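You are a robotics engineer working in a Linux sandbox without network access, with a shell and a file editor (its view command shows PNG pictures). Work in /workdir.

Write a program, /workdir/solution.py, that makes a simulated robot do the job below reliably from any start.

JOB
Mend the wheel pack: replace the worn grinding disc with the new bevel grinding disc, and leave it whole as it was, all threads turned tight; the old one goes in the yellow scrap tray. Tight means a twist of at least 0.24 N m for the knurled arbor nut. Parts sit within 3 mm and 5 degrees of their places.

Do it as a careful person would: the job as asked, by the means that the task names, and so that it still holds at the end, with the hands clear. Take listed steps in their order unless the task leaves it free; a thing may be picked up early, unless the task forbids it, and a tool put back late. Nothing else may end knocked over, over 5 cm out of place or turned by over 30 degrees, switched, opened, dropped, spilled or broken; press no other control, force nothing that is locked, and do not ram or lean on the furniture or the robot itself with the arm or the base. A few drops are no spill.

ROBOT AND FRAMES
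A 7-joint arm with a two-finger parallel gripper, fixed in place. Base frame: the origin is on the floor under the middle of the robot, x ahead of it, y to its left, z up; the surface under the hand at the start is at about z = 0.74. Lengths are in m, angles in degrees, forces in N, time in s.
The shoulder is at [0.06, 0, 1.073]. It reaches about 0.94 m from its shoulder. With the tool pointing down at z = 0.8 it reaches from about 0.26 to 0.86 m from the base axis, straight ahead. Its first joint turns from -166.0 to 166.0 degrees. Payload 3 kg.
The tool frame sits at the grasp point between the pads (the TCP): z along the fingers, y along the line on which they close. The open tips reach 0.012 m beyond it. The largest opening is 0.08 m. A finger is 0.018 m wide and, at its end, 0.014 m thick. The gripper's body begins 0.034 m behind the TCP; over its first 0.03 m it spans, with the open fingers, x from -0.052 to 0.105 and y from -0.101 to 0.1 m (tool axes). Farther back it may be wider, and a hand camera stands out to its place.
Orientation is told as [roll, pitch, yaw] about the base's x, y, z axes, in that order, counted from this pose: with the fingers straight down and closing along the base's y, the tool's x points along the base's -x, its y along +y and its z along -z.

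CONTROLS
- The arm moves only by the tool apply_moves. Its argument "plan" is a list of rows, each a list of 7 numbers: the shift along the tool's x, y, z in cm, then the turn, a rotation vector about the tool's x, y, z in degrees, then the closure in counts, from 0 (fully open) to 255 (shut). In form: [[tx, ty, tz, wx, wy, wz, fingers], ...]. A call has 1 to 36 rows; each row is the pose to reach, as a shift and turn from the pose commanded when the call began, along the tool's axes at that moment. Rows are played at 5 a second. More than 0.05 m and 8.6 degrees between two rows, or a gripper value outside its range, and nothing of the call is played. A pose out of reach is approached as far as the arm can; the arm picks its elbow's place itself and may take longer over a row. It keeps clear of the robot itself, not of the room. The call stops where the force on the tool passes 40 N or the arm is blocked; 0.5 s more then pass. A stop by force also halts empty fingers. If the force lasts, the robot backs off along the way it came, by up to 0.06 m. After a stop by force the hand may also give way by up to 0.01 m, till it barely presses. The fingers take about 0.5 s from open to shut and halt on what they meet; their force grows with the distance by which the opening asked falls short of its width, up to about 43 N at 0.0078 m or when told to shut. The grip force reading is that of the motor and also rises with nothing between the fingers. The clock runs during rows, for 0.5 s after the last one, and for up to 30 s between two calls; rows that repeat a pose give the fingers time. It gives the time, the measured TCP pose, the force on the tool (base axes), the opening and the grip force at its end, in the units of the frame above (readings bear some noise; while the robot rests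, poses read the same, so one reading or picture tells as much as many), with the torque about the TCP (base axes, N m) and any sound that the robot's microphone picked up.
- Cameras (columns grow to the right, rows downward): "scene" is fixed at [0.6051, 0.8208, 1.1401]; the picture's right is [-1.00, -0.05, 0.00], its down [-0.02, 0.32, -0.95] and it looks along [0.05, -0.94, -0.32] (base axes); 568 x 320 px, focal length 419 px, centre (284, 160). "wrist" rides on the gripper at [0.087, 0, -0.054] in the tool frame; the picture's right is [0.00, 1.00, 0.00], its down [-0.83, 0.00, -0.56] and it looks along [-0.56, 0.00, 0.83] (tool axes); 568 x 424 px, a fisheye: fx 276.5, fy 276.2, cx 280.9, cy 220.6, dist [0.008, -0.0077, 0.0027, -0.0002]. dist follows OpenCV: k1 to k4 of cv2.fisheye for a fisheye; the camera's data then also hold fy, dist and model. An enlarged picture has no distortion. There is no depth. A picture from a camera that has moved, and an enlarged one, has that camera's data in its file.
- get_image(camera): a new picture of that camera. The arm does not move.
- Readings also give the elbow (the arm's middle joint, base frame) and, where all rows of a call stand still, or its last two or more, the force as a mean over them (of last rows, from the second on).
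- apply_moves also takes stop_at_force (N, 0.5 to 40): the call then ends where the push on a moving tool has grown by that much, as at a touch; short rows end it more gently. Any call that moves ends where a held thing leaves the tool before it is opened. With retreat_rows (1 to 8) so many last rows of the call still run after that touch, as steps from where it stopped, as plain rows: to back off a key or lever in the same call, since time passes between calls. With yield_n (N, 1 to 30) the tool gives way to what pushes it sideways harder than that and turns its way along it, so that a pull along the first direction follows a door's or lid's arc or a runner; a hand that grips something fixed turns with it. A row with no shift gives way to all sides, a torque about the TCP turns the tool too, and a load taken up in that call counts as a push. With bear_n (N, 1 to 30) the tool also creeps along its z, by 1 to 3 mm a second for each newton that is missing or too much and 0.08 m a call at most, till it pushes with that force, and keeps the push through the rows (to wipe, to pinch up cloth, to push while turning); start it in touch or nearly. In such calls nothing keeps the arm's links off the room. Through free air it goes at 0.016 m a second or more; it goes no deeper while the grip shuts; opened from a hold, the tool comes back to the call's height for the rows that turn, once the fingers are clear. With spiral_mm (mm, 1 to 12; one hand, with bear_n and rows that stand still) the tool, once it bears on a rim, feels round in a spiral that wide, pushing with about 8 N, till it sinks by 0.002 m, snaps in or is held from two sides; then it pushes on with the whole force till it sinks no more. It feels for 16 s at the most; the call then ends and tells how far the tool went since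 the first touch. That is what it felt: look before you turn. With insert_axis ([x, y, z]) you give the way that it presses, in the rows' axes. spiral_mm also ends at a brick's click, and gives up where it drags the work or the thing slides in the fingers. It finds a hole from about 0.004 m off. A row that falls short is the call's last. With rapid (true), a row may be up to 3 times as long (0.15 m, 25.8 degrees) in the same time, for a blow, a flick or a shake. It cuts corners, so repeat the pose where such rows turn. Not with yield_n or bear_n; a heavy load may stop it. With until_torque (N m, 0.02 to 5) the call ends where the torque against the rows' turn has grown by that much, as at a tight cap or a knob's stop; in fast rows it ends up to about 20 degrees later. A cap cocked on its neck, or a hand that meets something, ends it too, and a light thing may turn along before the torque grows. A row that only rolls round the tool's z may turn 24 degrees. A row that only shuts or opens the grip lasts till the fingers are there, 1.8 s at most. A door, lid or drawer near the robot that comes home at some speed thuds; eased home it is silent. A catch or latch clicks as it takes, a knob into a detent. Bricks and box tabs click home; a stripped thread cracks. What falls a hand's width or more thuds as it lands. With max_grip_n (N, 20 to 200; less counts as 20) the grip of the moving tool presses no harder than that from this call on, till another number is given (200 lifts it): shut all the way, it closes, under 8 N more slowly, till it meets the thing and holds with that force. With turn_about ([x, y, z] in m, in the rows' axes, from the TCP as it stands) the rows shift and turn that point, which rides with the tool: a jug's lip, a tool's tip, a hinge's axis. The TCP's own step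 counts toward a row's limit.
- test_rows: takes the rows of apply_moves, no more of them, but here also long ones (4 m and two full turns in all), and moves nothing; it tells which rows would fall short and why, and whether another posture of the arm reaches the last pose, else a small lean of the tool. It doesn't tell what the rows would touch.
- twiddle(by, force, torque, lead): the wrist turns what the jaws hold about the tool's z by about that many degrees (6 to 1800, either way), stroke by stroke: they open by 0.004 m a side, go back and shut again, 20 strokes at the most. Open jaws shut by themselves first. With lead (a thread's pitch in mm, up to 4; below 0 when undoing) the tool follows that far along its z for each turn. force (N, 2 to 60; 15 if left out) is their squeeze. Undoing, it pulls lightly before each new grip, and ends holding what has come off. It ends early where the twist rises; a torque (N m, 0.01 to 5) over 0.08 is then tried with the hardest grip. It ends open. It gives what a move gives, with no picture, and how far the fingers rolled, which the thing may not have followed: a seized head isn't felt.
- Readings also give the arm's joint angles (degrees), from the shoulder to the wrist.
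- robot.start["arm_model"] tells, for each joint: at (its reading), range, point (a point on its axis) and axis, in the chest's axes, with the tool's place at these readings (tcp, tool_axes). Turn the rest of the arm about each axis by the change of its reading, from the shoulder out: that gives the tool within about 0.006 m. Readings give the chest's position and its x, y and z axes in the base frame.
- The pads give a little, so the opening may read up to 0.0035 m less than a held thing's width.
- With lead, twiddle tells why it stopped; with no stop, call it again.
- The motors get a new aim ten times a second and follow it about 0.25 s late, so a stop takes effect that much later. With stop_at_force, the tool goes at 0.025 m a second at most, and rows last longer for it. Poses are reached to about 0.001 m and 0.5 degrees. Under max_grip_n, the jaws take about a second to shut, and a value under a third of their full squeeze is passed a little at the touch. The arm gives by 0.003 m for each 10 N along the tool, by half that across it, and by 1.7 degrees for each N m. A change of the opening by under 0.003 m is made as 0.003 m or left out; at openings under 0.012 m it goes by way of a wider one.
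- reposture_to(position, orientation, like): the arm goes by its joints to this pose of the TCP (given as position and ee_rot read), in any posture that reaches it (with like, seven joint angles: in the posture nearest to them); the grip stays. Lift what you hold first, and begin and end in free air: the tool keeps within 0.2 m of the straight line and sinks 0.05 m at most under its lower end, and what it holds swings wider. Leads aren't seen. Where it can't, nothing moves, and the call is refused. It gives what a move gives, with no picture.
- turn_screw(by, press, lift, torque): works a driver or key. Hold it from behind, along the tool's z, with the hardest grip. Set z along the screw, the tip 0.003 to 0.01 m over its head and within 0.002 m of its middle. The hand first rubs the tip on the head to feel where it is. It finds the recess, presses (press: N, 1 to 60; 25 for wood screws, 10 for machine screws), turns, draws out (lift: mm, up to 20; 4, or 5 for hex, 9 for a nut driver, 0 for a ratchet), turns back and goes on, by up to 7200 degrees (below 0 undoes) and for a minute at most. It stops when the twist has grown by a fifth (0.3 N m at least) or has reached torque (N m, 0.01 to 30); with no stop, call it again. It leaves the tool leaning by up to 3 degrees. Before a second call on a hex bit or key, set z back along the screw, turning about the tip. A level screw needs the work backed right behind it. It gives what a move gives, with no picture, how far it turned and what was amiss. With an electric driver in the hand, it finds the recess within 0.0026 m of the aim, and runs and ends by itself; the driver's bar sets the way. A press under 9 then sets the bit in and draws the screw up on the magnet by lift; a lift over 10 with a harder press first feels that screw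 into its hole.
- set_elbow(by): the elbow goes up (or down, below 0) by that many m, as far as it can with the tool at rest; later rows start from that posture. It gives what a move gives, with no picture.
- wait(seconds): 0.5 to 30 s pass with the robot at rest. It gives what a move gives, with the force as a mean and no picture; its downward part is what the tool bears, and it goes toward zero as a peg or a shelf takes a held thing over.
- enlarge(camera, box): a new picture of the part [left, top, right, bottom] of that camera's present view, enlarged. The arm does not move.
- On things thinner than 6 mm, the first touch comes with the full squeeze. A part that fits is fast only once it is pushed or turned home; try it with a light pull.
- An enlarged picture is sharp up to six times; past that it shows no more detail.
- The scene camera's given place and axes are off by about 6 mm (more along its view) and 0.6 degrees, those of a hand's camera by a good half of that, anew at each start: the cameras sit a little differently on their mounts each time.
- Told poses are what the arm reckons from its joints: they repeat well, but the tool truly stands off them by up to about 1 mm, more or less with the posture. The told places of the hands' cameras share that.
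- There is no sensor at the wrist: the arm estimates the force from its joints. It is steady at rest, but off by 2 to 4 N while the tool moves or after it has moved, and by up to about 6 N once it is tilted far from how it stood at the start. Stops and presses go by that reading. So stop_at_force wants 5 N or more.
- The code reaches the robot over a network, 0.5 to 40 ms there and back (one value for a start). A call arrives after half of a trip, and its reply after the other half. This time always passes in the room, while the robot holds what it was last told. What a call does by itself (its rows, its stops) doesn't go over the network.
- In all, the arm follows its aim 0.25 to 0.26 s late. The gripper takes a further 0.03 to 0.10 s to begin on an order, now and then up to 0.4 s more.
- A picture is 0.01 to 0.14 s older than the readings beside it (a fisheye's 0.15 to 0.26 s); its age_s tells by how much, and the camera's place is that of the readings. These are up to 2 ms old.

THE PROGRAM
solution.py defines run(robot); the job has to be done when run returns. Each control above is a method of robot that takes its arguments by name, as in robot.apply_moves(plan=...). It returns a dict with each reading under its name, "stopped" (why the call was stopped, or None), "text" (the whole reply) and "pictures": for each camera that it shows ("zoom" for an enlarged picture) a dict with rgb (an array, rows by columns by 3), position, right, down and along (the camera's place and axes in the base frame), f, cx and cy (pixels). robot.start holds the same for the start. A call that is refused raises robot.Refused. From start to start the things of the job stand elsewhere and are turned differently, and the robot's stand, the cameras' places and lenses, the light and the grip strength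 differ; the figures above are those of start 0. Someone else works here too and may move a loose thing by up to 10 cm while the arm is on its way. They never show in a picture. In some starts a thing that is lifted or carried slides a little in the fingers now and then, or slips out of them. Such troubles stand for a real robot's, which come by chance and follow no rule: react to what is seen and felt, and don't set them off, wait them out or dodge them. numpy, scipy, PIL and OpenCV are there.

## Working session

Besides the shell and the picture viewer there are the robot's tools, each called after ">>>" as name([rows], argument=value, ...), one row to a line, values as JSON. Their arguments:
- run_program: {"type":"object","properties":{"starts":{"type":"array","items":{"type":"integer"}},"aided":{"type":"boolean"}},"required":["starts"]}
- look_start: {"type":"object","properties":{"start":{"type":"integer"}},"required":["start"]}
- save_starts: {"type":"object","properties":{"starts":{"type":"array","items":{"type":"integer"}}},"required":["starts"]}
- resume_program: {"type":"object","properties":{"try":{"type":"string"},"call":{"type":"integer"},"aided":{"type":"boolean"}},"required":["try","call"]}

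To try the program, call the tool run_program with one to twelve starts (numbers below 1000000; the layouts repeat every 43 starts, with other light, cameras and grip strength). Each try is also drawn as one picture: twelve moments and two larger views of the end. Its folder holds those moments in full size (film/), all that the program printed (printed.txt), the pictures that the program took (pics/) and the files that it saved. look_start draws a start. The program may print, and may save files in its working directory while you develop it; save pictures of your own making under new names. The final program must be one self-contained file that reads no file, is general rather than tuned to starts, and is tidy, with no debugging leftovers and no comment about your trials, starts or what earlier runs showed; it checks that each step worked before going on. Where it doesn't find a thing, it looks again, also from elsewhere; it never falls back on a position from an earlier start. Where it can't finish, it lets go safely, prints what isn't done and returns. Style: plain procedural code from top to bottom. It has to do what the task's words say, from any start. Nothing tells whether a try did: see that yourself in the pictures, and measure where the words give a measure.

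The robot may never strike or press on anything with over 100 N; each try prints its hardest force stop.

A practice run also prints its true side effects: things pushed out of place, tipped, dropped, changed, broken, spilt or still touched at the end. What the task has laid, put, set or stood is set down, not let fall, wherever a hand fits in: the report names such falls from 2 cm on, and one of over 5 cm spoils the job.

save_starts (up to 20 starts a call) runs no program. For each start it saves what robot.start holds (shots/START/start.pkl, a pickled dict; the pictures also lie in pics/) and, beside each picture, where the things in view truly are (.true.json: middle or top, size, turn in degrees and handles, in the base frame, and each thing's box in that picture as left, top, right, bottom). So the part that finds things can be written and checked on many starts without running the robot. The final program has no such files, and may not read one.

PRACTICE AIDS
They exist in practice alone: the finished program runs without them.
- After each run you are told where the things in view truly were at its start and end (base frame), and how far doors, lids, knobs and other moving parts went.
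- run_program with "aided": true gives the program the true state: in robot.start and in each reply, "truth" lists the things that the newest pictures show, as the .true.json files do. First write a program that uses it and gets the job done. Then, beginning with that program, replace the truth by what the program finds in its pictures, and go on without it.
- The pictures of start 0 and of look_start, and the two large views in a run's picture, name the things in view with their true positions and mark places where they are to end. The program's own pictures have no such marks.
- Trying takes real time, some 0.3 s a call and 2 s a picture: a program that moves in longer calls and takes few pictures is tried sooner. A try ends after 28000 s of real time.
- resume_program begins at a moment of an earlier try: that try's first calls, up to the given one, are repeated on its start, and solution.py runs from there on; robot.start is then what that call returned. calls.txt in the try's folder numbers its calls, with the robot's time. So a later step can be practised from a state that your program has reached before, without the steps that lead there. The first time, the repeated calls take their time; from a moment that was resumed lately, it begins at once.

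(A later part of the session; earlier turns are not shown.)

View /workdir/runs/061_start147/film.png

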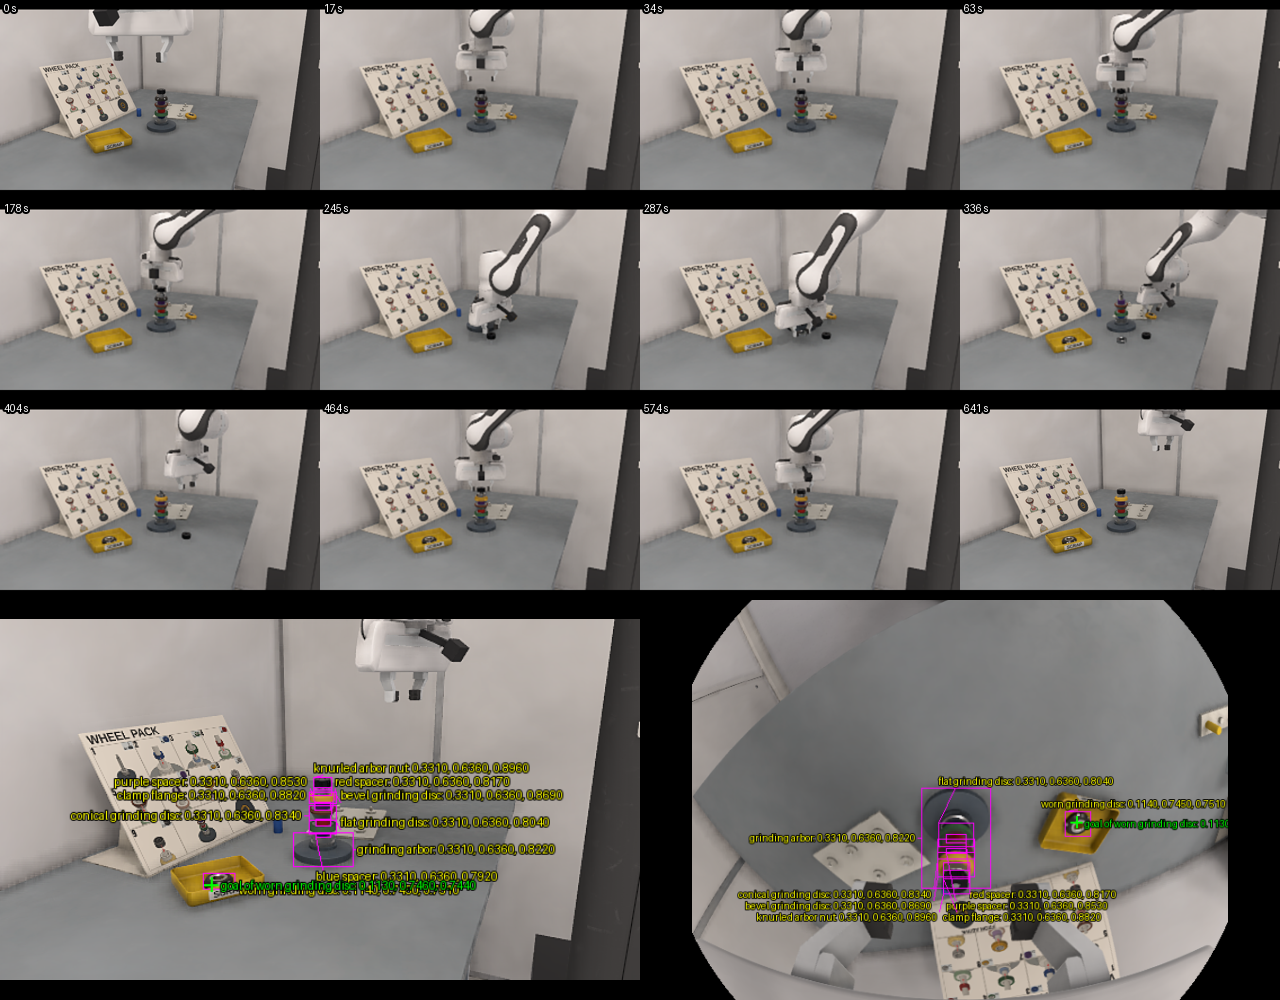

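View /workdir/runs/061_start158/film.png

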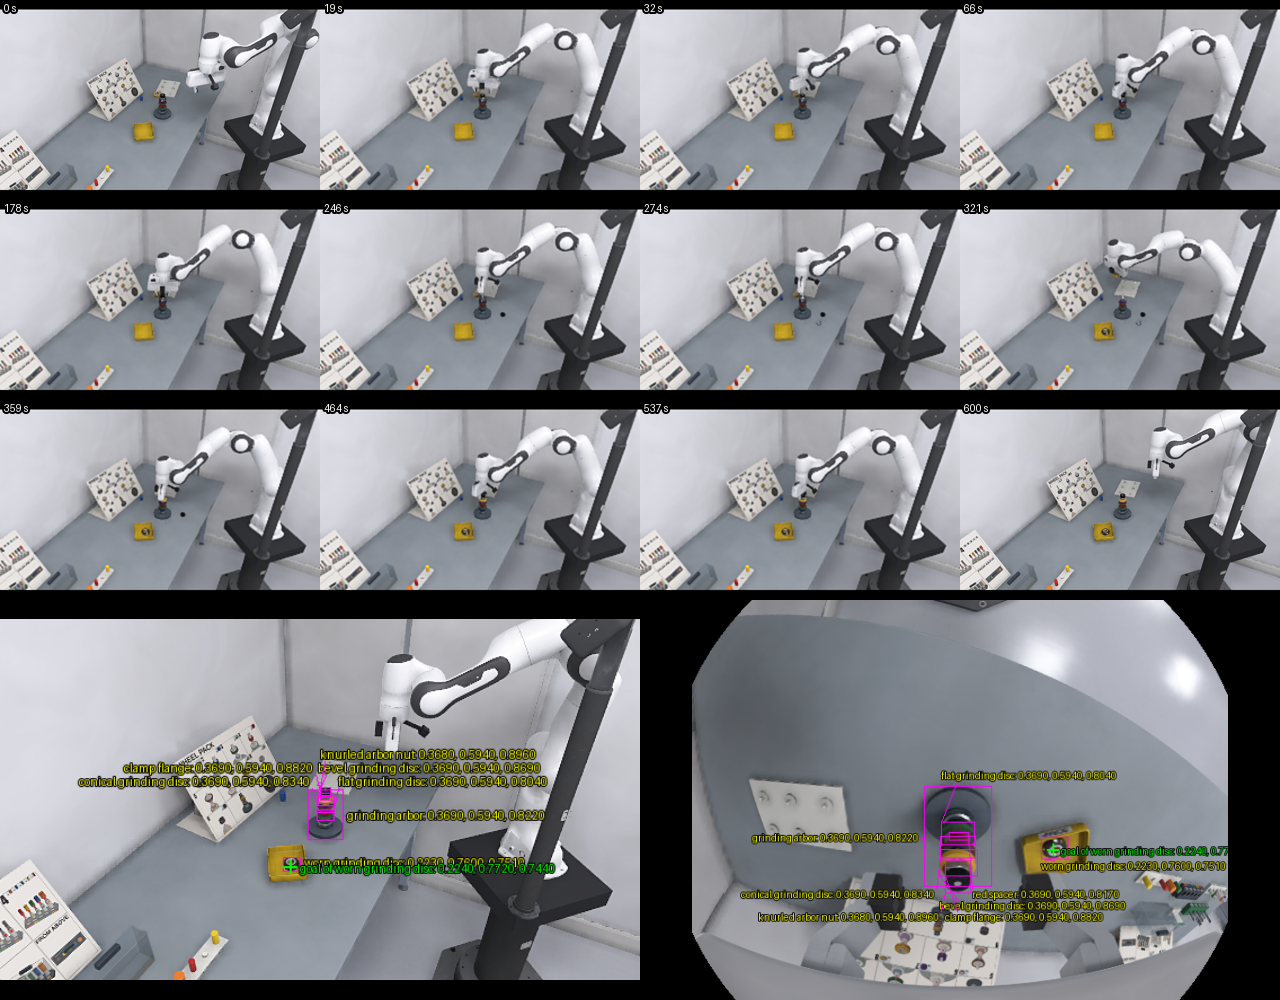

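```bash
cd /workdir && cp -r src old/src_061 && cp solution.py old/solution_061.py && sed -n 420,900p solution.py
```

```text
        peak = np.maximum(steps - 0.6 * strength[:, None], 0) * (np.abs(shifts - shifts[best][:, None]) < 2.5)
        miss = (peak * shifts).sum(1) / (peak.sum(1) + 1e-9) / pixel
        found = (strength > 0.04) & (best > 0) & (best < len(shifts) - 1)
        share = np.mean(found & (np.abs(miss) < 0.3))
        a, b = axis_frame(axis)
        moves = [0.001 * e for e in np.eye(3)]
        if tilts:
            moves += [np.cross(e, offsets) * np.radians(1) for e in (a, b)]
        slope = np.stack([((project(cam, foot + offsets + 0.1 * m) - uv) * normals).sum(1) * 10 / pixel
                          for m in moves], 1)
        change = np.zeros(len(moves))
        for spread in (window, window / 2, window / 4):
            weight = found * np.minimum(strength / 0.15, 1) / (1 + ((miss - slope @ change) / spread) ** 2) ** 2
            change = np.linalg.solve(slope.T @ (weight[:, None] * slope) + 0.01 * np.eye(len(moves)),
                                     slope.T @ (weight * miss))
        foot = foot + 0.001 * change[:3]
        if tilts:
            axis = Rotation.from_rotvec(np.radians(change[3] * a + change[4] * b)).apply(axis)
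    return foot, axis, share


def best_shifts(cam, shape, foot, axis, reach, count):
    """The places across the line of sight, within reach of the foot, where the edges match best."""
    offsets, normals, numbers = ring_points(cam, shape, foot, axis)
    if len(offsets) < 25:
        return []
    a, b = axis_frame(unit(foot - cam["position"]))
    ticks = np.arange(-reach, reach + 1e-6, 0.0007)
    grid = (ticks[:, None, None] * a + ticks[None, :, None] * b).reshape(-1, 3)
    uv = project(cam, foot + offsets)
    slide = project(cam, foot + grid) - project(cam, foot)
    gap = max(1.5, cam["f"] * 0.0007 / np.linalg.norm(foot - cam["position"]))
    score = np.zeros(len(grid))
    for number, (_, _, _, channel, sign) in enumerate(shape["rings"]):
        own = numbers == number
        if own.any():
            spots = uv[own][None] + slide[:, None]
            step = (sample(cam[channel], spots + gap * normals[own], np.nan)
                    - sample(cam[channel], spots - gap * normals[own], np.nan))
            score += np.clip(np.nan_to_num(step * sign if sign else np.abs(step)), 0, 0.3).sum(1)
    score = score.reshape(len(ticks), -1)
    peaks = np.flatnonzero(score == ndimage.maximum_filter(score, 5))
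    return [foot + grid[i] for i in peaks[np.argsort(-score.flat[peaks])][:count]]


def locate(cam, shape, guesses, reach, tilts):
    """Best fit of a round part, begun from one guess (foot, axis) after another until it fits very well."""
    best = (*guesses[0], 0.0)
    for number, (foot, axis) in enumerate(guesses):
        if best[2] > (0.9 if number < 3 else 0.78):
            break
        for start in best_shifts(cam, shape, foot, axis, reach, 2):
            fits = [best, fit_rings(cam, shape, start, axis, False)]
            if tilts:
                fits.append(fit_rings(cam, shape, fits[1][0], axis, True, (1.5, 1.0, 0.8, 0.6, 0.6)))
                fits.append(fit_rings(cam, shape, start, axis, True))
            best = max(fits, key=lambda fit: fit[2])
    return fit_rings(cam, shape, best[0], best[1], tilts, (0.8, 0.6, 0.6)) if best[2] else best


def circle_in(cam, middle, axis, radius):
    """The pixels of a circle."""
    turn = np.linspace(0, 2 * np.pi, 90)[None, :, None]
    a, b = axis_frame(axis)
    return project(cam, middle + radius * (np.cos(turn) * a + np.sin(turn) * b))


def has_colour(part, red, blue):
    """Where the colour ratios are those of the part."""
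    return {"grey": np.hypot(red, blue) < 0.25, "yellow": blue < YELLOW, "purple": blue > 0.15}[part["colour"]]


def has_tint(cam, part, foot, axis):
    """Whether a thing at this pose has the part's colour."""
    uv = circle_in(cam, foot + part["height"] / 2 * axis, axis, part["face"])
    seen = sample(cam["clear"], uv) > 0
    return seen.sum() > 10 and has_colour(part, *(np.median(sample(cam[name], uv)[seen]) for name in ("red", "blue")))


def shows_underside(cam, foot, axis):
    """Whether the nut's upper face is its underside, where the bore has the wider chamfer."""
    foot = fit_rings(cam, dict(NUT, rings=NUT["rings"][:2]), foot, axis, False, (1, 0.6, 0.6))[0]
    face = foot + NUT["height"] * axis * (axis[2] > 0)
    radii = np.arange(0.0105, 0.004, -0.00005)
    grey = np.vstack([sample(cam["grey"], circle_in(cam, face, axis, radius)) for radius in radii])
    grey = ndimage.uniform_filter(grey, (5, 7), mode=("nearest", "wrap"))
    change = np.abs(grey - grey[:30].mean(0))
    off_face = change > max(0.04, 6 * change[:30].mean())
    edge = radii[np.argmax(off_face, 0)] * off_face.any(0)
    return np.median(edge + np.roll(edge, len(edge) // 2)) / 2 > 0.00735


def remounted(cam, error):
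    """A wrist camera's data with the error of its mount (mm and degrees, in the tool's axes) taken out."""
    axes = cam["tool"][1]
    turn = Rotation.from_rotvec(axes @ error[3:6], degrees=True).as_matrix()
    return dict(cam, position=cam["position"] + axes @ error[:3] / 1000,
                **{name: turn @ cam[name] for name in ("right", "down", "along")})


def come_to_rest():
    note(state["robot"].wait(seconds=0.5))
    check_hold()


def camera_offset():
    """The part of the way from the TCP to the camera's told place that does not turn with the hand."""
    turns, ways = zip(*state["camera places"])
    terms = np.vstack([np.hstack([axes, np.eye(3)[:, :2]]) for axes in turns])
    return at_height(np.linalg.lstsq(terms, np.concatenate(ways), rcond=None)[0][3:], 0)


def wrist_picture(reply, name, masked):
    """The wrist camera's data from a reply; once it is calibrated, places count as the tool's readings do."""
    cam = dict(reply["pictures"][name], tool=(state["tcp"], state["axes"], state["opening"]))
    state["camera places"].append((state["axes"], cam["position"] - state["tcp"]))
    if state["mount error"].any():
        cam["position"] = cam["position"] - camera_offset()
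    if masked and state["held"]:
        cam["load"] = state["held"]["radius"] + 0.003
    return remounted(cam, state["mount error"])


def wide_view():
    """A whole picture of the wrist camera."""
    come_to_rest()
    state["wide"] = prepare(wrist_picture(state["robot"].get_image(camera="wrist"), "wrist", True))
    return state["wide"]


def close_view(point, radius, masked=True):
    """An enlarged picture of the wrist camera round a point."""
    come_to_rest()
    wide = state["wide"]
    as_then = wide["tool"][0] + wide["tool"][1] @ ((point - state["tcp"]) @ state["axes"])
    half = int(np.clip(wide["f"] * radius / np.linalg.norm(as_then - wide["position"]), 36, 150))
    u, v = np.clip(project(wide, as_then), half, np.array(wide["rgb"].shape[1::-1]) - half).astype(int).tolist()
    reply = state["robot"].enlarge(camera="wrist", box=[u - half, v - half, u + half, v + half])
    return prepare(wrist_picture(reply, "zoom", masked), wide["tone"])


# ---------------------------------------------------------------- the table from above

def ground(middle, z, half):
    """A square grid of points at height z, CELL apart."""
    ticks = np.arange(-half, half + 1e-6, CELL)
    return np.stack(np.broadcast_arrays(middle[0] + ticks[None, :], middle[1] + ticks[:, None], z), -1)


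def from_above(cam, channel, grid):
    """A channel of the picture laid on a grid; NaN where the grid isn't seen."""
    uv = project(cam, grid)
    return np.where(sample(cam["clear"], uv) > 0, sample(cam[channel], uv), np.nan).astype(np.float32)


def match_sides(views, grid, sides, angles, cap):
    """Best place for a set of straight edges: (middle, angle, score from 0 to 1).

    A side is (axis of its normal, offset along it, its middle, its length, weight) in the thing's
    own axes; the weight is above 0 where the view rises along that axis. A side whose middle is
    not 0 marks where an edge must have ended, and can only lower the score.
    """
    slopes = []
    for view in views:
        slopes.append([np.roll(view, -2, axis) - np.roll(view, 2, axis) for axis in (1, 0)])
    seen = np.isfinite(slopes).all(1, keepdims=True)
    slopes = np.where(seen, slopes, 0)
    slopes *= np.minimum(1, cap / (np.linalg.norm(slopes, axis=1, keepdims=True) + 1e-6)) / cap
    gx, gy = np.float32(slopes.sum(0) / np.maximum(seen.sum(0), 1))
    size = len(grid)
    centre = (size - 1) / 2
    full = sum(abs(w) * length for _, _, middle, length, w in sides if middle == 0)

    def best_at(angle):
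        c, s = np.cos(np.radians(angle)), np.sin(np.radians(angle))
        back = np.array([[c, -s, centre * (1 - c + s)], [s, c, centre * (1 - s - c)]])
        square = [cv2.warpAffine(np.float32(g), back, (size, size), flags=cv2.INTER_LINEAR | cv2.WARP_INVERSE_MAP)
                  for g in (c * gx + s * gy, c * gy - s * gx)]
        score = 0
        for axis, offset, middle, length, weight in sides:
            cells = int(length / CELL) | 1
            line = cv2.blur(square[axis], (cells, 1) if axis else (1, cells), borderType=cv2.BORDER_CONSTANT)
            shift = (middle, offset) if axis else (offset, middle)
            slide = np.array([[1, 0, -shift[0] / CELL], [0, 1, -shift[1] / CELL]])
            share = weight * length / full * cv2.warpAffine(line, slide, (size, size))
            score = score + (share if middle == 0 else np.minimum(share, 0))
        _, top, _, (u, v) = cv2.minMaxLoc(cv2.GaussianBlur(score, (0, 0), 1.0))
        return grid[0, 0, :2] + CELL * (back @ (u, v, 1)), angle, top

    rough = max((best_at(angle) for angle in angles), key=lambda found: found[2])
    return max((best_at(rough[1] + d) for d in np.arange(-2, 2.1, 0.5)), key=lambda found: found[2])


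def rectangle(length, width):
    """The sides of a rectangle that is brighter than its ground."""
    return [(0, -length / 2, 0, width, 1), (0, length / 2, 0, width, -1),
            (1, -width / 2, 0, length, 1), (1, width / 2, 0, length, -1)]


def steepness(view):
    """How much a view from above changes over a few cells."""
    smooth = cv2.GaussianBlur(view, (0, 0), 1.0)
    return np.hypot(*[np.roll(smooth, -2, axis) - np.roll(smooth, 2, axis) for axis in (0, 1)])


def ring_mean(view, inner, outer):
    """Mean of a view from above over a ring round each cell."""
    ticks = np.arange(-int(outer / CELL), int(outer / CELL) + 1) * CELL
    distance = np.hypot(ticks[:, None], ticks[None, :])
    ring = np.float32((distance >= inner) & (distance <= outer))
    return cv2.filter2D(np.float32(view), -1, ring / ring.sum())


def arbor_in(cam):
    """Where a picture shows the pack's green and brown discs above its dark base, or None."""
    grid = ground((0.4, 0.1), TABLE, 0.8)[::2, ::2]
    toward = np.arctan2(cam["position"][1] - grid[..., 1], cam["position"][0] - grid[..., 0])
    votes = 1.0
    for radius, height, likeness in ((0.028, 0.064, -cam["red"] / 0.25), (0.027, 0.101, cam["red"] / 0.3),
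                                     (0.028, 0.064, -cam["grey"] / 0.5), (0.052, 0.015, -cam["grey"] / 0.3)):
        likeness = np.float32(np.clip(likeness, 0, 1) * cam["clear"])
        rims = [grid + np.stack(np.broadcast_arrays(radius * np.cos(toward + turn), radius * np.sin(toward + turn),
                                                    height), -1) for turn in (-0.7, 0, 0.7)]
        votes = votes * np.mean([sample(likeness, project(cam, rim)) for rim in rims], 0)
    return grid[votes > 0.9 * votes.max()].mean(0) if votes.max() > 0.3 else None


def likely_spots(cams, part, around, half):
    """The places on the table, best first, where the pictures show a lone thing of the part's size and tint."""
    grid = ground(around, TABLE + 0.014, half)
    radius, score = part["radius"], 0
    for cam in cams:
        grey, red, blue = (from_above(cam, channel, grid) for channel in ("grey", "red", "blue"))
        busy = np.clip(np.nan_to_num(steepness(grey) + steepness(blue)) / 0.3 - 0.15, 0, 1)
        lone = ring_mean(busy, 0, radius) - 0.7 * ring_mean(busy, radius + 0.014, radius + 0.026)
        tinted = has_colour(part, red, blue)
        flat = ring_mean(tinted, part["face"] - 0.003, part["face"] + 0.003) * ring_mean(blue > YELLOW, 0.008, 0.014)
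        on_edge = np.minimum(ring_mean(tinted, 0, radius) / 0.3, 1)
        score = np.maximum(score, lone * np.maximum(flat ** 2, 0.4 * on_edge))
    out = distance_out(np.moveaxis(grid, 2, 0))
    peaks = (score == ndimage.maximum_filter(score, 21)) & (score > 0.12) & (out > 0.22) & (out < 0.9)
    away = np.linalg.norm(grid[peaks][:, :2] - around[:2], axis=1)
    rank = score[peaks] - 0.5 * away + 0.3 * (away < 0.025)
    return list(grid[peaks][np.argsort(-rank)])


def bare_spots(cam):
    """Places of bare table near the arbor, each with a cost: lowest for wide room far from the table's edge."""
    arbor = state["arbor"]
    grid = ground(arbor, TABLE, 0.34)
    grey, red, blue = (from_above(cam, channel, grid) for channel in ("grey", "red", "blue"))
    plain = (steepness(grey) < 0.07) & (np.hypot(red, blue) < 0.15)
    areas, _ = ndimage.label(plain)
    away = np.linalg.norm(grid - arbor, axis=2)
    beside = areas[plain & (away < 0.13)]
    if len(beside) == 0:
        return []
    room = ndimage.distance_transform_edt(np.pad(areas == np.bincount(beside).argmax(), 1))[1:-1, 1:-1] * CELL
    wish = polar(max(distance_out(arbor) - 0.14, 0.36), azimuth(arbor), TABLE)
    cost = 10 * np.linalg.norm(grid - wish, axis=2) + 15 * (away - 0.14) + 100 * np.maximum(0.06 - room, 0)
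    for name, place in state["places"].items():
        if name != state["held"]["name"]:
            cost += 100 * np.maximum(0.08 - np.linalg.norm(grid - place, axis=2), 0)
    out = distance_out(np.moveaxis(grid, 2, 0))
    good = (room > 0.04) & (away > 0.14) & (out > 0.33) & (out < 0.76)
    good[np.arange(len(grid)) % 5 > 0] = good[:, np.arange(len(grid)) % 5 > 0] = False
    return sorted(zip(cost[good], grid[good]), key=lambda spot: spot[0])


# ---------------------------------------------------------------- what is in the hand's way

def post(middle, radius, low, high):
    """Points on an upright cylinder."""
    rims = [(radius, z) for z in np.arange(high, low, -0.005)] + [(r, high) for r in np.arange(0, radius, 0.004)]
    return np.array([(middle[0] + r * np.cos(t), middle[1] + r * np.sin(t), z)
                     for r, z in rims for t in np.linspace(0, 2 * np.pi, int(1 + 1400 * r), endpoint=False)])


def sheet(corner, first, second, spacing):
    """Points on a parallelogram."""
    a, b = (np.linspace(0, 1, int(np.linalg.norm(side) / spacing) + 2) for side in (first, second))
    return (corner + a[:, None, None] * first + b[None, :, None] * second).reshape(-1, 3)


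def map_board(cams, around, half):
    """Notes the peg board and its pegs, if the pictures show it."""
    grid = ground(around, TABLE + 0.008, half)
    middle, angle, score = match_sides([from_above(cam, "grey", grid) for cam in cams], grid,
                                       rectangle(0.232, 0.161), range(0, 180, 3), 0.25)
    if score > 0.55:
        along, across, _ = turned("z", angle).T
        top = at_height(middle, TABLE + 0.008)
        pegs = [top + x * along + y * across for x in (-0.078, 0, 0.078) for y in (-0.043, 0.043)]
        plate = sheet(top - 0.118 * along - 0.083 * across, 0.236 * along, 0.166 * across, 0.005)
        state["things"]["board"] = (plate, 0.001)
        state["things"]["collars"] = (np.vstack([post(peg, 0.015, top[2], TABLE + 0.014) for peg in pegs]), 0.005)
        state["things"]["pegs"] = (np.vstack([post(peg, 0.005, top[2], TABLE + 0.024) for peg in pegs]), 0.007)


def map_tray(cams, around, half):
    """Notes the scrap tray, and tells whether the pictures show it."""
    grid = ground(around, TABLE + 0.028, half)
    views = [np.clip(-from_above(cam, "blue", grid), 0.1, 0.8) for cam in cams]
    middle, angle, score = match_sides(views, grid, rectangle(0.14, 0.12), range(0, 180, 4), 0.4)
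    if len(cams) == 1:
        # A wall that is seen from outside widens the outline down to its foot.
        eye = (cams[0]["position"] - at_height(middle, TABLE)) @ turned("z", angle)
        sides = [(axis, offset - weight * max(-weight * eye[axis] - abs(offset), 0) * 0.028 / eye[2], 0, length, weight)
                 for axis, offset, _, length, weight in rectangle(0.14, 0.12)]
        middle, angle, score = match_sides(views, grid, sides, angle + np.arange(-4, 5, 2), 0.4)
    if score < 0.42:
        return False
    turn = turned("z", angle)
    state["tray"] = (at_height(middle, TRAY_FLOOR), turn)
    corners = [at_height(middle, TABLE) + turn @ (0.067 * x, 0.057 * y, 0)
               for x, y in ((-1, -1), (1, -1), (1, 1), (-1, 1))]
    walls = [sheet(corners[i - 1], corners[i] - corners[i - 1], 0.028 * UP, 0.005) for i in range(4)]
    state["things"]["tray"] = (np.vstack(walls), 0.008)
    return True


def map_leaflet(cams):
    """Notes the sloping leaflet behind the arbor by its lower edge, if the pictures show it."""
    heading = azimuth(state["arbor"])
    grid = ground(polar(distance_out(state["arbor"]) + 0.2, heading, 0), TABLE + 0.005, 0.45)
    middle, angle, score = match_sides([from_above(cam, "grey", grid) for cam in cams], grid,
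                                       [(0, 0, 0, 0.4, 1), (0, 0, 0.27, 0.1, -2), (0, 0, -0.27, 0.1, -2)],
                                       heading + np.arange(-44, 45, 2), 0.25)
    if score > 0.55:
        back, across, _ = turned("z", angle).T
        face = sheet(at_height(middle, TABLE) - 0.22 * across, 0.44 * across, 0.175 * back + 0.265 * UP, 0.012)
        state["things"]["leaflet"] = (face, 0.025)


def map_cap(cams, around):
    """Notes the blue cap that stands near the leaflet, if the pictures show it."""
    grid = ground(around, TABLE + 0.018, 0.4)
    blue = np.mean([(from_above(cam, "blue", grid) > 0.3) & (from_above(cam, "red", grid) < -0.3) for cam in cams], 0)
    blue = ring_mean(blue, 0, 0.014)
    if blue.max() > 0.45:
        peak = grid.reshape(-1, 3)[blue.argmax()]
        middle = grid[(blue > 0.7 * blue.max()) & (np.linalg.norm(grid - peak, axis=2) < 0.04)].mean(0)
        state["things"]["cap"] = (post(middle, 0.014, TABLE, TABLE + 0.038), 0.015)


def hand_boxes(opening):
    """Lowest and highest corners of the boxes that hold one half of the hand, in the tool's axes."""
    half = opening / 2
    return np.array([((-0.009, half, 0), (0.009, half + 0.015, 0.012)),
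                     ((-0.01, half, -0.012), (0.01, half + 0.019, 0)),
                     ((-0.012, half, -0.034), (0.012, half + 0.032, -0.012)),
                     ((-0.036, 0, -0.13), (0.04, 0.104, -0.034)),
                     ((-0.052, 0, -0.13), (0, 0.104, -0.043)),
                     ((0.04, 0, -0.12), (0.106, 0.05, -0.052)),
                     ((0.04, 0, -0.12), (0.125, 0.05, -0.068))])


def lowest_of_hand(axes, opening):
    """How far the hand reaches down below the TCP."""
    boxes = hand_boxes(opening)
    down = -axes[2]
    return np.max(np.max(boxes * (down[0], abs(down[1]), down[2]), 1).sum(1))


def wrist_of(tcp, axes):
    """The point of the tool's axis at the wrist, and the wrist's middle."""
    neck = tcp - 0.207 * axes[:, 2]
    out = neck - SHOULDER
    return neck, neck - 0.088 * unit(out - (out @ axes[:, 2]) * axes[:, 2])


def strain(tcp, axes):
    """A cost for how near a pose takes the arm to its full stretch, or the wrist to a contortion."""
    out = wrist_of(tcp, axes)[1] - SHOULDER
    stretch = np.linalg.norm(out)
    if stretch > STRETCH:
        return np.inf
    at_wrist = np.arccos((FOREARM ** 2 + stretch ** 2 - UPPER_ARM ** 2) / (2 * FOREARM * stretch))
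    slope = np.arcsin(out[2] / stretch) - at_wrist - np.radians(12)
    inward = axes[:, 2] @ (np.sin(slope) * unit(at_height(out, 0)) - np.cos(slope) * UP)
    sideways = np.degrees(np.arctan2(axes[:, 2] @ unit(np.cross(UP, out)), max(inward, 0) + 0.1))
    spin = yaw_of(axes, azimuth(tcp) + MID_SPIN) - azimuth(tcp) + sideways
    return (80 * max(stretch - 0.7, 0) + 15 * max(0.1 - inward, 0) + 100 * max(-0.1 - inward, 0)
            + (sideways / 40) ** 2 + max(abs(spin - MID_SPIN) - 145, 0))


def gap_to(points, tcp, axes, opening):
    """Least distance of the hand and the forearm from the points; below 0 where one lies inside."""
    local = (points - tcp) @ axes
    local[:, 1] = np.abs(local[:, 1])
    gaps = []
    for low, high in hand_boxes(opening):
        outside = np.maximum(low - local, local - high)
        gaps.append(np.min(np.linalg.norm(np.maximum(outside, 0), axis=1) + np.minimum(outside.max(1), 0)))
    neck, wrist = wrist_of(tcp, axes)
    left = unit(np.cross(UP, wrist - SHOULDER))
    elbow = wrist + 0.3 * unit(SHOULDER + 0.13 * UP - wrist)
    for a, b, radius in ((tcp - 0.15 * axes[:, 2], neck, 0.055), (neck, wrist, 0.052),
                         (wrist, elbow, 0.052), (wrist + 0.035 * left, elbow + 0.035 * left, 0.045)):
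        share = np.clip((points - a) @ (b - a) / ((b - a) @ (b - a)), 0, 1)
        gaps.append(np.linalg.norm(points - a - share[:, None] * (b - a), axis=1).min() - radius)
    return min(gaps)


def obstacles(part):
    """What the hand must keep clear of while it handles a part: (points, the gap wished for)."""
    arbor = state["arbor"]
    stack = np.vstack([post(arbor, 0.028, TABLE, FLANGE["seat"]), post(arbor, 0.018, FLANGE["seat"], STUD_TOP)])
    things = [*state["things"].values(), (post(arbor, 0.062, TABLE, TABLE + 0.016), 0.001), (stack, 0.02)]
    for other in (NUT, FLANGE, WORN, NEW):
        place = state["places"][other["name"]]
        if other is not part and not on_arbor(place):
            things.append((post(place, other["radius"], TABLE, place[2] + other["height"]), 0.01))
    return things


def cheapest(choices, things, opening):
    """Of the choices (cost, TCP, axes), the cheapest once the arm's stretch and the hand's room are counted in."""
    best = (35.0, None, None)
    for cost, tcp, axes in choices:
        if cost >= best[0]:
            break
        if tcp[2] - lowest_of_hand(axes, opening) < TABLE:
            continue
        way_in = (tcp, tcp - 0.06 * axes[:, 2])
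        cost += max(strain(position, axes) for position in way_in)
        for points, wished in things:
            if cost >= best[0]:
                break
            near = points[np.linalg.norm(points - tcp, axis=1) < 0.2 + 2 * (points[:, 2] - TABLE)]
            if len(near):
                gap = min(gap_to(near, position, axes, opening) for position in way_in)
                cost += 4 * np.clip(1 - gap / wished, 0, 1) ** 2 + (10 - 2500 * gap if gap < 0 else 0)
        if cost < best[0]:
            best = (cost, tcp, axes)
    return best[1:]


def best_pose(choices, opening, part):
    """The cheapest of the choices that the arm can take: its TCP and axes."""
    choices = sorted(((cost + variety(), *pose) for cost, *pose in choices), key=lambda choice: choice[0])
    things = obstacles(part)
    for _ in range(15):
        tcp, axes = cheapest(choices, things, opening)
        if tcp is None:
            break
        if within_reach(tcp, axes):
            return tcp, axes
        choices = [choice for choice in choices if np.abs(choice[2] - axes).max() > 0.1]
    raise Setback(f"the hand has no room or reach at the {part['name']}'s place")


def hand_poses(place, lean, pointing=-UP):
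    """The hand's turns about a direction, with a lean that lifts its camera's side: (cost, axes)."""
    return [(abs(spin) / 150, tool_axes(azimuth(place) + spin, pointing) @ turned("y", lean))
            for spin in range(-100, 191, 10)]


def rim_grips(part, foot, axis, leans):
    """The grips (cost, TCP, axes) on a part that lies on a face, for the given leans (cost, degrees)."""
    choices = []
    for cost, lean in leans:
        cos, sin = np.cos(np.radians(lean)), abs(np.sin(np.radians(lean)))
        for more, axes in hand_poses(foot, lean, -axis):
            for shallow in (0, 0.0015, 0.003):
                height = max(part["hold"], 0.0135) + 0.012 * (cos - 1) + 0.009 * sin + shallow
                tcp = foot + 0.01 * axis - axes[:, 2] * (height - 0.01) / cos
                choices.append((cost + more + 1000 * shallow, tcp, axes))
    return sorted(choices, key=lambda choice: choice[0])


def plan_grip(part, foot, axis):
    """TCP and axes for taking a loose part by its rim; unless it lies right side up, so that it can be turned up.

    A part that stands on its edge with no room for that is taken by its faces, to be stood elsewhere first.
    """
    if abs(axis[2]) < 0.6:
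        heading = np.degrees(np.arctan2(axis[1], axis[0]))
        choices = []
        for cost, about, lean in ((0, 180, -33), (1, 180, -20), (2, 0, 45), (3, 180, 0), (4, 0, 30), (8, 0, 0)):
            axes = tool_axes(heading + about) @ turned("y", lean)
```

```bash
cd /workdir && sed -n 900,1230p solution.py
```

```text
            axes = tool_axes(heading + about) @ turned("y", lean)
            choices.append((cost, foot + 0.01 * axis - 0.005 * axes[:, 2], axes))
        for about, lean in product((-90, 90), range(-30, 51, 10)):
            axes = tool_axes(heading + about) @ turned("y", lean)
            choices.append((20 + abs(lean) / 20, middle_of(part, foot, axis) - 0.008 * axes[:, 2], axes))
    elif axis[2] < 0:
        leans = [(0, TURNING_LEAN), (12, 0), (14, 15), (14, -15), (15, 30)]
        choices = rim_grips(part, foot + part["height"] * axis, -axis, leans)
    else:
        choices = rim_grips(part, foot, axis, [(3 + abs(lean) / 8 if lean else 0, lean) for lean in range(-30, 31, 5)])
    return best_pose(choices, part["width"] + 0.013, part)


def fit_for_turning(part, spots):
    """The first few of the spots at which the hand has room to take a part that lies upside down and turn it."""
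    things, opening = obstacles(part), part["width"] + 0.013
    fit = (spot for spot in spots
           if cheapest(rim_grips(part, spot[1], UP, [(31, TURNING_LEAN)]), things, opening)[0] is not None)
    return list(islice(fit, 3))


def plan_release(part, spots):
    """TCP and axes for setting the held part on one of the spots (cost, place).

    It goes down right side up if the hand can lean that far, else on its edge, else upside down.
    """
    offset, axis = state["in hand"]
    slant = 0 if abs(axis[1]) > 0.7 else np.degrees(np.arctan2(axis[0], -axis[2]))
    tilts = [(3 + abs(tilt) / 8 if tilt else 0, tilt) for tilt in range(-40, 41, 5)]
    tilts += [(10, 91), (10, -91), (18, 180), (18, -180)]
    choices = []
    for cost, tilt in tilts:
        for more, axes in hand_poses(spots[0][1], slant - tilt):
            foot, upward = axes @ offset, axes @ axis
            depth = middle_height(part, upward) - middle_of(part, foot, upward)[2]
            fall = max(lowest_of_hand(axes, part["width"]) - depth, 0)
            if fall < 0.012:
                shift = (-foot[0], -foot[1], depth + fall + 0.001)
                choices += [(cost + more + 400 * fall + extra, spot + shift, axes) for extra, spot in spots]
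    return best_pose(choices, part["width"] + 0.009, part)


# ---------------------------------------------------------------- finding things

def on_arbor(place):
    return place[2] > TABLE + 0.09


def middle_of(part, foot, axis):
    return foot + part["height"] / 2 * axis


def middle_height(part, axis):
    """How high a part's middle stands over what it rests on."""
    return part["radius"] * np.hypot(*axis[:2]) + part["height"] / 2 * abs(axis[2])


def look_from(place, back=0.0, z=CRUISE, spin=0, aside=0):
    """Takes the hand over a place, or so far short of it and so many degrees aside."""
    heading = azimuth(place) + aside + 3 * (variety() - variety())
    farthest = 0.785 - 0.25 * max(z - 0.98, 0)
    travel(polar(np.clip(distance_out(place) - back, 0.38, farthest), heading, z), tool_axes(heading + spin))


def is_reversed(cam, part, foot, axis, guess):
    """Whether a loose part lies the other way round than its fit says; where that doesn't show, the guess holds."""
    if abs(axis[2]) > 0.6 and part is not NUT:
        return part is not NEW and axis[2] < 0      # for the flange and the scrap, either side will do
    face_shows = abs(axis[2]) > 0.9 and abs(unit(cam["position"] - foot) @ axis) > 0.72 and not on_arbor(foot)
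    if face_shows and part["name"] in state["tumbled"]:
        return shows_underside(cam, foot, axis) == (axis[2] > 0)
    return axis @ guess < -0.8


def sight(part, foot, reach, axes=None, in_hand=False, least_share=0.62):
    """Looks closely for a part near a guessed foot. Gives a Sighting or None.

    It may lie along any of the given axes, the likeliest first; without them, it sits straight on the arbor.
    """
    mounted = axes is None
    axes = axes or [UP]
    middle = middle_of(part, foot, axes[0])
    cam = close_view(middle, part["radius"] + reach + 0.008, not in_hand)
    guesses = []
    for axis in axes:
        rise = 0 if in_hand else middle_height(part, axis) - middle_height(part, axes[0])
        guesses.append((along_sight(cam, middle, middle[2] + rise) - part["height"] / 2 * axis, axis))
    shape = part
    if on_arbor(foot) and not in_hand and part is not NUT:
        stud = [(0.0065 if z > 0.146 else 0.0105, TABLE + z - foot[2]) for z in np.arange(0.164, 0.122, -0.005)]
        shape = dict(part, covers=part.get("covers", []) + stud)
    fits = [locate(cam, NUT_HOME, guesses, reach, False)] if part is NUT and mounted else []
    if not fits or fits[0][2] < 0.85:
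        fits.append(locate(cam, shape, guesses, reach, not mounted))
    foot, axis, share = max(fits, key=lambda fit: fit[2])
    if share < least_share or np.linalg.norm(foot - middle) > reach + 0.05 or not has_tint(cam, part, foot, axis):
        return None
    if not in_hand and not mounted:
        flat = np.sign(axis[2]) * UP
        if angle_between(axis, flat) < np.degrees(0.0015 / part["radius"]):
            foot, axis, _ = fit_rings(cam, shape, foot, flat, False, (0.8, 0.6, 0.6))
        if is_reversed(cam, part, foot, axis, axes[0]):
            foot, axis = foot + part["height"] * axis, -axis
    return Sighting(foot, axis, share, cam)


def find_arbor():
    """Finds the wheel pack roughly, and then from close by."""
    for heading in (None, 30, -20, 80):
        if heading is not None:
            travel(polar(0.45, heading, 1.08), tool_axes(heading))
        place = arbor_in(wide_view())
        if place is None:
            place = arbor_in(prepare(dict(state["robot"].get_image(camera="scene")["pictures"]["scene"])))
        if place is not None:
            look_from(place, 0.14, 1.06)
            place = arbor_in(wide_view())
        if place is not None:
            state["arbor"] = place
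            return
    raise Setback("the wheel pack is not in sight")


def calibrate(sightings):
    """Finds the error of the wrist camera's mount from sightings of the nut with the hand turned differently."""
    def misses(guess):
        top = at_height(state["arbor"][:2] + guess[6:] / 1000, STUD_TOP)
        out = [guess[:3] / 4, guess[3:6] / 0.4]
        for foot, _, _, cam in sightings:
            seen = foot + (STUD_TOP - NUT["seat"]) * UP
            distance = np.linalg.norm(seen - cam["position"])
            true = remounted(cam, guess)
            out.append((project(true, top) - project(cam, seen)) / cam["f"] * distance / 0.00025)
            out.append([(np.linalg.norm(top - true["position"]) / distance - 1) / 0.007])
        return np.concatenate(out)

    fit = optimize.least_squares(misses, np.zeros(8), loss="soft_l1", f_scale=2)
    if np.median(np.abs(fit.fun)) > 2:
        raise Setback("the sightings of the nut disagree")
    state["mount error"] = fit.x[:6]
    state["arbor"] = state["arbor"] + (*fit.x[6:] / 1000, 0)


def survey():
    """Finds the pack, the tray, the new disc and what stands near them, and calibrates the wrist camera."""
    state["mount error"] = np.zeros(6)
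    find_arbor()
    cams = [state["wide"]]
    for aside in (-20, 20):
        look_from(state["arbor"], 0.14, 1.06, aside=aside)
        cams.append(wide_view())
    sightings = []
    for spin, z in ((None, None), (135, 0.95), (90, 0.935), (45, 0.925), (-45, CRUISE)):
        if spin is not None:
            move(at_height(state["arbor"], z), tool_axes(azimuth(state["arbor"]) + spin))
        seen = sight(NUT, at_height(state["arbor"], NUT["seat"]), 0.03)
        if seen:
            sightings.append(seen)
            state["arbor"] = at_height(seen.foot, TABLE)
        elif spin is None:
            raise Setback("the nut is not in sight")
    if len(sightings) < 4:
        raise Setback("the nut is not seen clearly")
    calibrate(sightings)
    arbor = state["arbor"]
    state["places"] = {part["name"]: at_height(arbor, part["seat"]) for part in (NUT, FLANGE, WORN)}
    cams = [remounted(cam, state["mount error"]) for cam in cams]
    map_leaflet(cams)
    map_cap(cams, arbor)
    map_board(cams, arbor, 0.55)
    for aside in (None, 40, -40):
        if aside:
            look_from(arbor, 0.1, 1.06, aside=aside)
            cams.append(wide_view())
        spots = likely_spots(cams, NEW, arbor, 0.5)
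        if spots and map_tray(cams, arbor, 0.55):
            state["places"][NEW["name"]] = spots[0]
            return
    raise Setback("the scrap tray or the new disc is not in sight")


def over_pack(spin=0):
    """Takes the hand over the pack and measures its axis anew. Gives the foot of its topmost part."""
    mounted = [part for part in (NUT, FLANGE, WORN, NEW) if on_arbor(state["places"][part["name"]])]
    top = (mounted + [SPACER])[0]
    for reach in (0.008, 0.02):
        travel(at_height(state["arbor"], CRUISE), tool_axes(azimuth(state["arbor"]) + spin))
        seen = sight(top, at_height(state["arbor"], top["seat"]), reach)
        if seen:
            foot, _, _, cam = seen
            seated = abs(foot[2] - top["seat"]) < 0.003
            state["arbor"] = at_height(along_sight(cam, foot, top["seat"]) if seated else foot, TABLE)
            return foot
        find_arbor()
    raise Setback(f"the {top['name']} is not seen on the pack")


def caught_on_pack(part):
    """The foot and axis of a part that has fallen on to the pack, or None."""
    travel(at_height(state["arbor"], CRUISE), tool_axes(azimuth(state["arbor"])))
    wide_view()
    for z in (part["seat"], STUD_TOP - 0.016, STUD_TOP):
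        seen = sight(part, at_height(state["arbor"], z), 0.012, (UP, -UP))
        if seen:
            middle = middle_of(part, *seen[:2])
            if np.linalg.norm((middle - state["arbor"])[:2]) < 0.012 and middle[2] > part["seat"] + 0.003:
                return seen[:2]
    return None


def sight_on_table(part, spots, axes):
    """The best sighting of a part that rests on or near the table at one of the spots, or None."""
    sightings = []
    for spot in spots:
        middle = along_sight(state["wide"], spot, TABLE + 0.002 + middle_height(part, axes[0]))
        seen = sight(part, middle - part["height"] / 2 * axes[0], 0.016, axes)
        if seen and -0.012 < middle_of(part, *seen[:2])[2] - TABLE - middle_height(part, seen.axis) < 0.03:
            sightings.append(seen)
            if seen.share > 0.75:
                break
    return max(sightings, key=lambda seen: seen.share, default=None)


def find_loose(part):
    """Looks for a part where it was last, then round about, whichever way it lies. Gives its foot and axis."""
    last, arbor = state["places"][part["name"]], state["arbor"]
    caught = np.linalg.norm((last - arbor)[:2]) < 0.06 and caught_on_pack(part)
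    if caught:
        return caught
    axes = [state["lies"].get(part["name"], UP), UP, -UP]
    axes += [turned("z", heading) @ turned("y", tilt) @ UP
             for tilt, step in ((90, 12), (25, 60), (155, 60)) for heading in range(0, 360, step)]
    for place, back, z, spin, aside in ((last, 0, CRUISE, 0, 0), (last, 0.14, 1.06, 0, 0), (arbor, 0.1, 1.06, 0, -20),
                                        (arbor, 0.1, 1.06, 0, 20), (arbor, -0.1, 1.06, 180, 0),
                                        (arbor, 0, 1.06, 90, 0), (arbor, 0, 1.06, -90, 0)):
        look_from(place, back, z, spin, aside)
        seen = sight_on_table(part, likely_spots([wide_view()], part, last, 0.5)[:6], axes)
        if seen and np.linalg.norm(seen.foot - state["tcp"]) > 0.21:
            look_from(seen.foot)
            wide_view()
            seen = sight_on_table(part, [middle_of(part, *seen[:2])], [seen.axis] + axes)
        if seen:
            state["places"][part["name"]], state["lies"][part["name"]] = seen[:2]
            return seen[:2]
    raise Setback(f"the {part['name']} is not in sight")


def find_tray():
    """Takes the hand over the scrap tray and measures its place anew."""
    for back, z, aside in ((0.02, 0.98, 0), (0.14, 1.06, 0), (0.1, 1.06, 25), (0.1, 1.06, -25)):
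        look_from(state["tray"][0], back, z, aside=aside)
        for _ in range(3):
            last = state["tray"][0]
            if not map_tray([wide_view()], last, 0.35):
                break
            if np.linalg.norm(state["tray"][0] - last) < 0.025:
                return
            look_from(state["tray"][0], 0.02, 0.98)
    raise Setback("the scrap tray is not in sight")


def measure_hold(part):
    """Notes how the part sits in the fingers, and tells whether that is straight and true."""
    tcp, axes = state["tcp"], state["axes"]
    offset, axis = state["in hand"]
    if angle_between(axis, -UP) > 45:
        return False
    seen = sight(part, tcp + axes @ offset, 0.008, [axes @ turned("y", lean) @ axis for lean in (0, -20, 20)], True)
    if not seen:
        return False
    offset, axis, eye = (seen.foot - tcp) @ axes, seen.axis @ axes, (seen.cam["position"] - tcp) @ axes
    state["in hand"] = (offset, axis)
    if angle_between(axis, -UP) > np.degrees(0.0013 / part["radius"]) or np.hypot(*offset[:2]) > 0.003:
        return False
    # The grooves of the pads centre a straight part, which tells its distance from the camera.
    middle = middle_of(part, offset, axis)
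    middle = eye + (middle - eye) * eye[0] / (eye[0] - middle[0])
    state["in hand"] = ((middle[2] + part["height"] / 2) * UP, -UP)
    return -0.0025 < state["in hand"][0][2] - part["hold"] < 0.005


# ---------------------------------------------------------------- handling the parts

def close_on(part, foot, axis):
    """Grips a part that lies at the given pose."""
    set_opening(0)
    by_faces = abs(axis @ state["axes"][:, 1]) > 0.7
    if abs(state["opening"] - (part["height"] - 0.0005 if by_faces else part["width"])) > 0.0016:
        raise Setback(f"the fingers did not close on the {part['name']}")
    state["held"], state["held width"] = part, state["opening"]
    state["in hand"] = ((foot - state["tcp"]) @ state["axes"] * (1, 0, 1), axis @ state["axes"])


def release(part):
    """Opens the fingers a little and leaves the part where it is."""
    state["held"] = None
    foot, axis = (state["axes"] @ vector for vector in state["in hand"])
    state["places"][part["name"]] = state["tcp"] + foot
    state["lies"][part["name"]] = unit(at_height(axis, 0)) if abs(axis[2]) < 0.5 else np.sign(axis[2]) * UP
    set_opening(part["width"] + 0.009)


def reach_down(tcp, axes):
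    """Lowers the open fingers round a part."""
    move_exactly(tcp - 0.025 * axes[:, 2], axes)
    if move(tcp, axes, 0.004, force=7) and np.linalg.norm(state["tcp"] - tcp) > 0.003:
        raise Setback("the fingers met something on their way down")


def turn_nut(degrees, force, torque):
    """Turns the nut stroke by stroke, following its thread. Gives why that ended early, or None."""
    way, arbor, height = 1 if degrees > 0 else -1, state["arbor"], state["places"][NUT["name"]][2]
    if state["opening"] > NUT["width"] + 0.004:
        # A stroke takes half a turn; from here it stays clear of the last joint's ends.
        move(at_height(arbor, height + NUT["hold"] + 0.001), tool_axes(azimuth(arbor) + MID_SPIN + 90 * way))
    height = np.clip(height - degrees / DEGREES_PER_M, NUT["seat"], THREAD_START)
    state["places"][NUT["name"]] = at_height(arbor, height)
    state["grip"] = counts(NUT["width"] + 0.016)
    stopped = note(state["robot"].twiddle(by=round(degrees), force=force, lead=way * PITCH, torque=torque))["stopped"]
    if not stopped and np.linalg.norm((state["tcp"] - arbor)[:2]) > 0.0025:
        raise Setback("the nut turns off centre")
    return stopped


def follows_pull():
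    """Tries the nut with a light pull, and lets it go again if it stays on its thread."""
    set_opening(0)
    stays = move(state["tcp"] + 0.006 * UP, state["axes"], 0.001, force=6)
    if stays:
        set_opening(NUT["width"] + 0.016)
    return not stays
```

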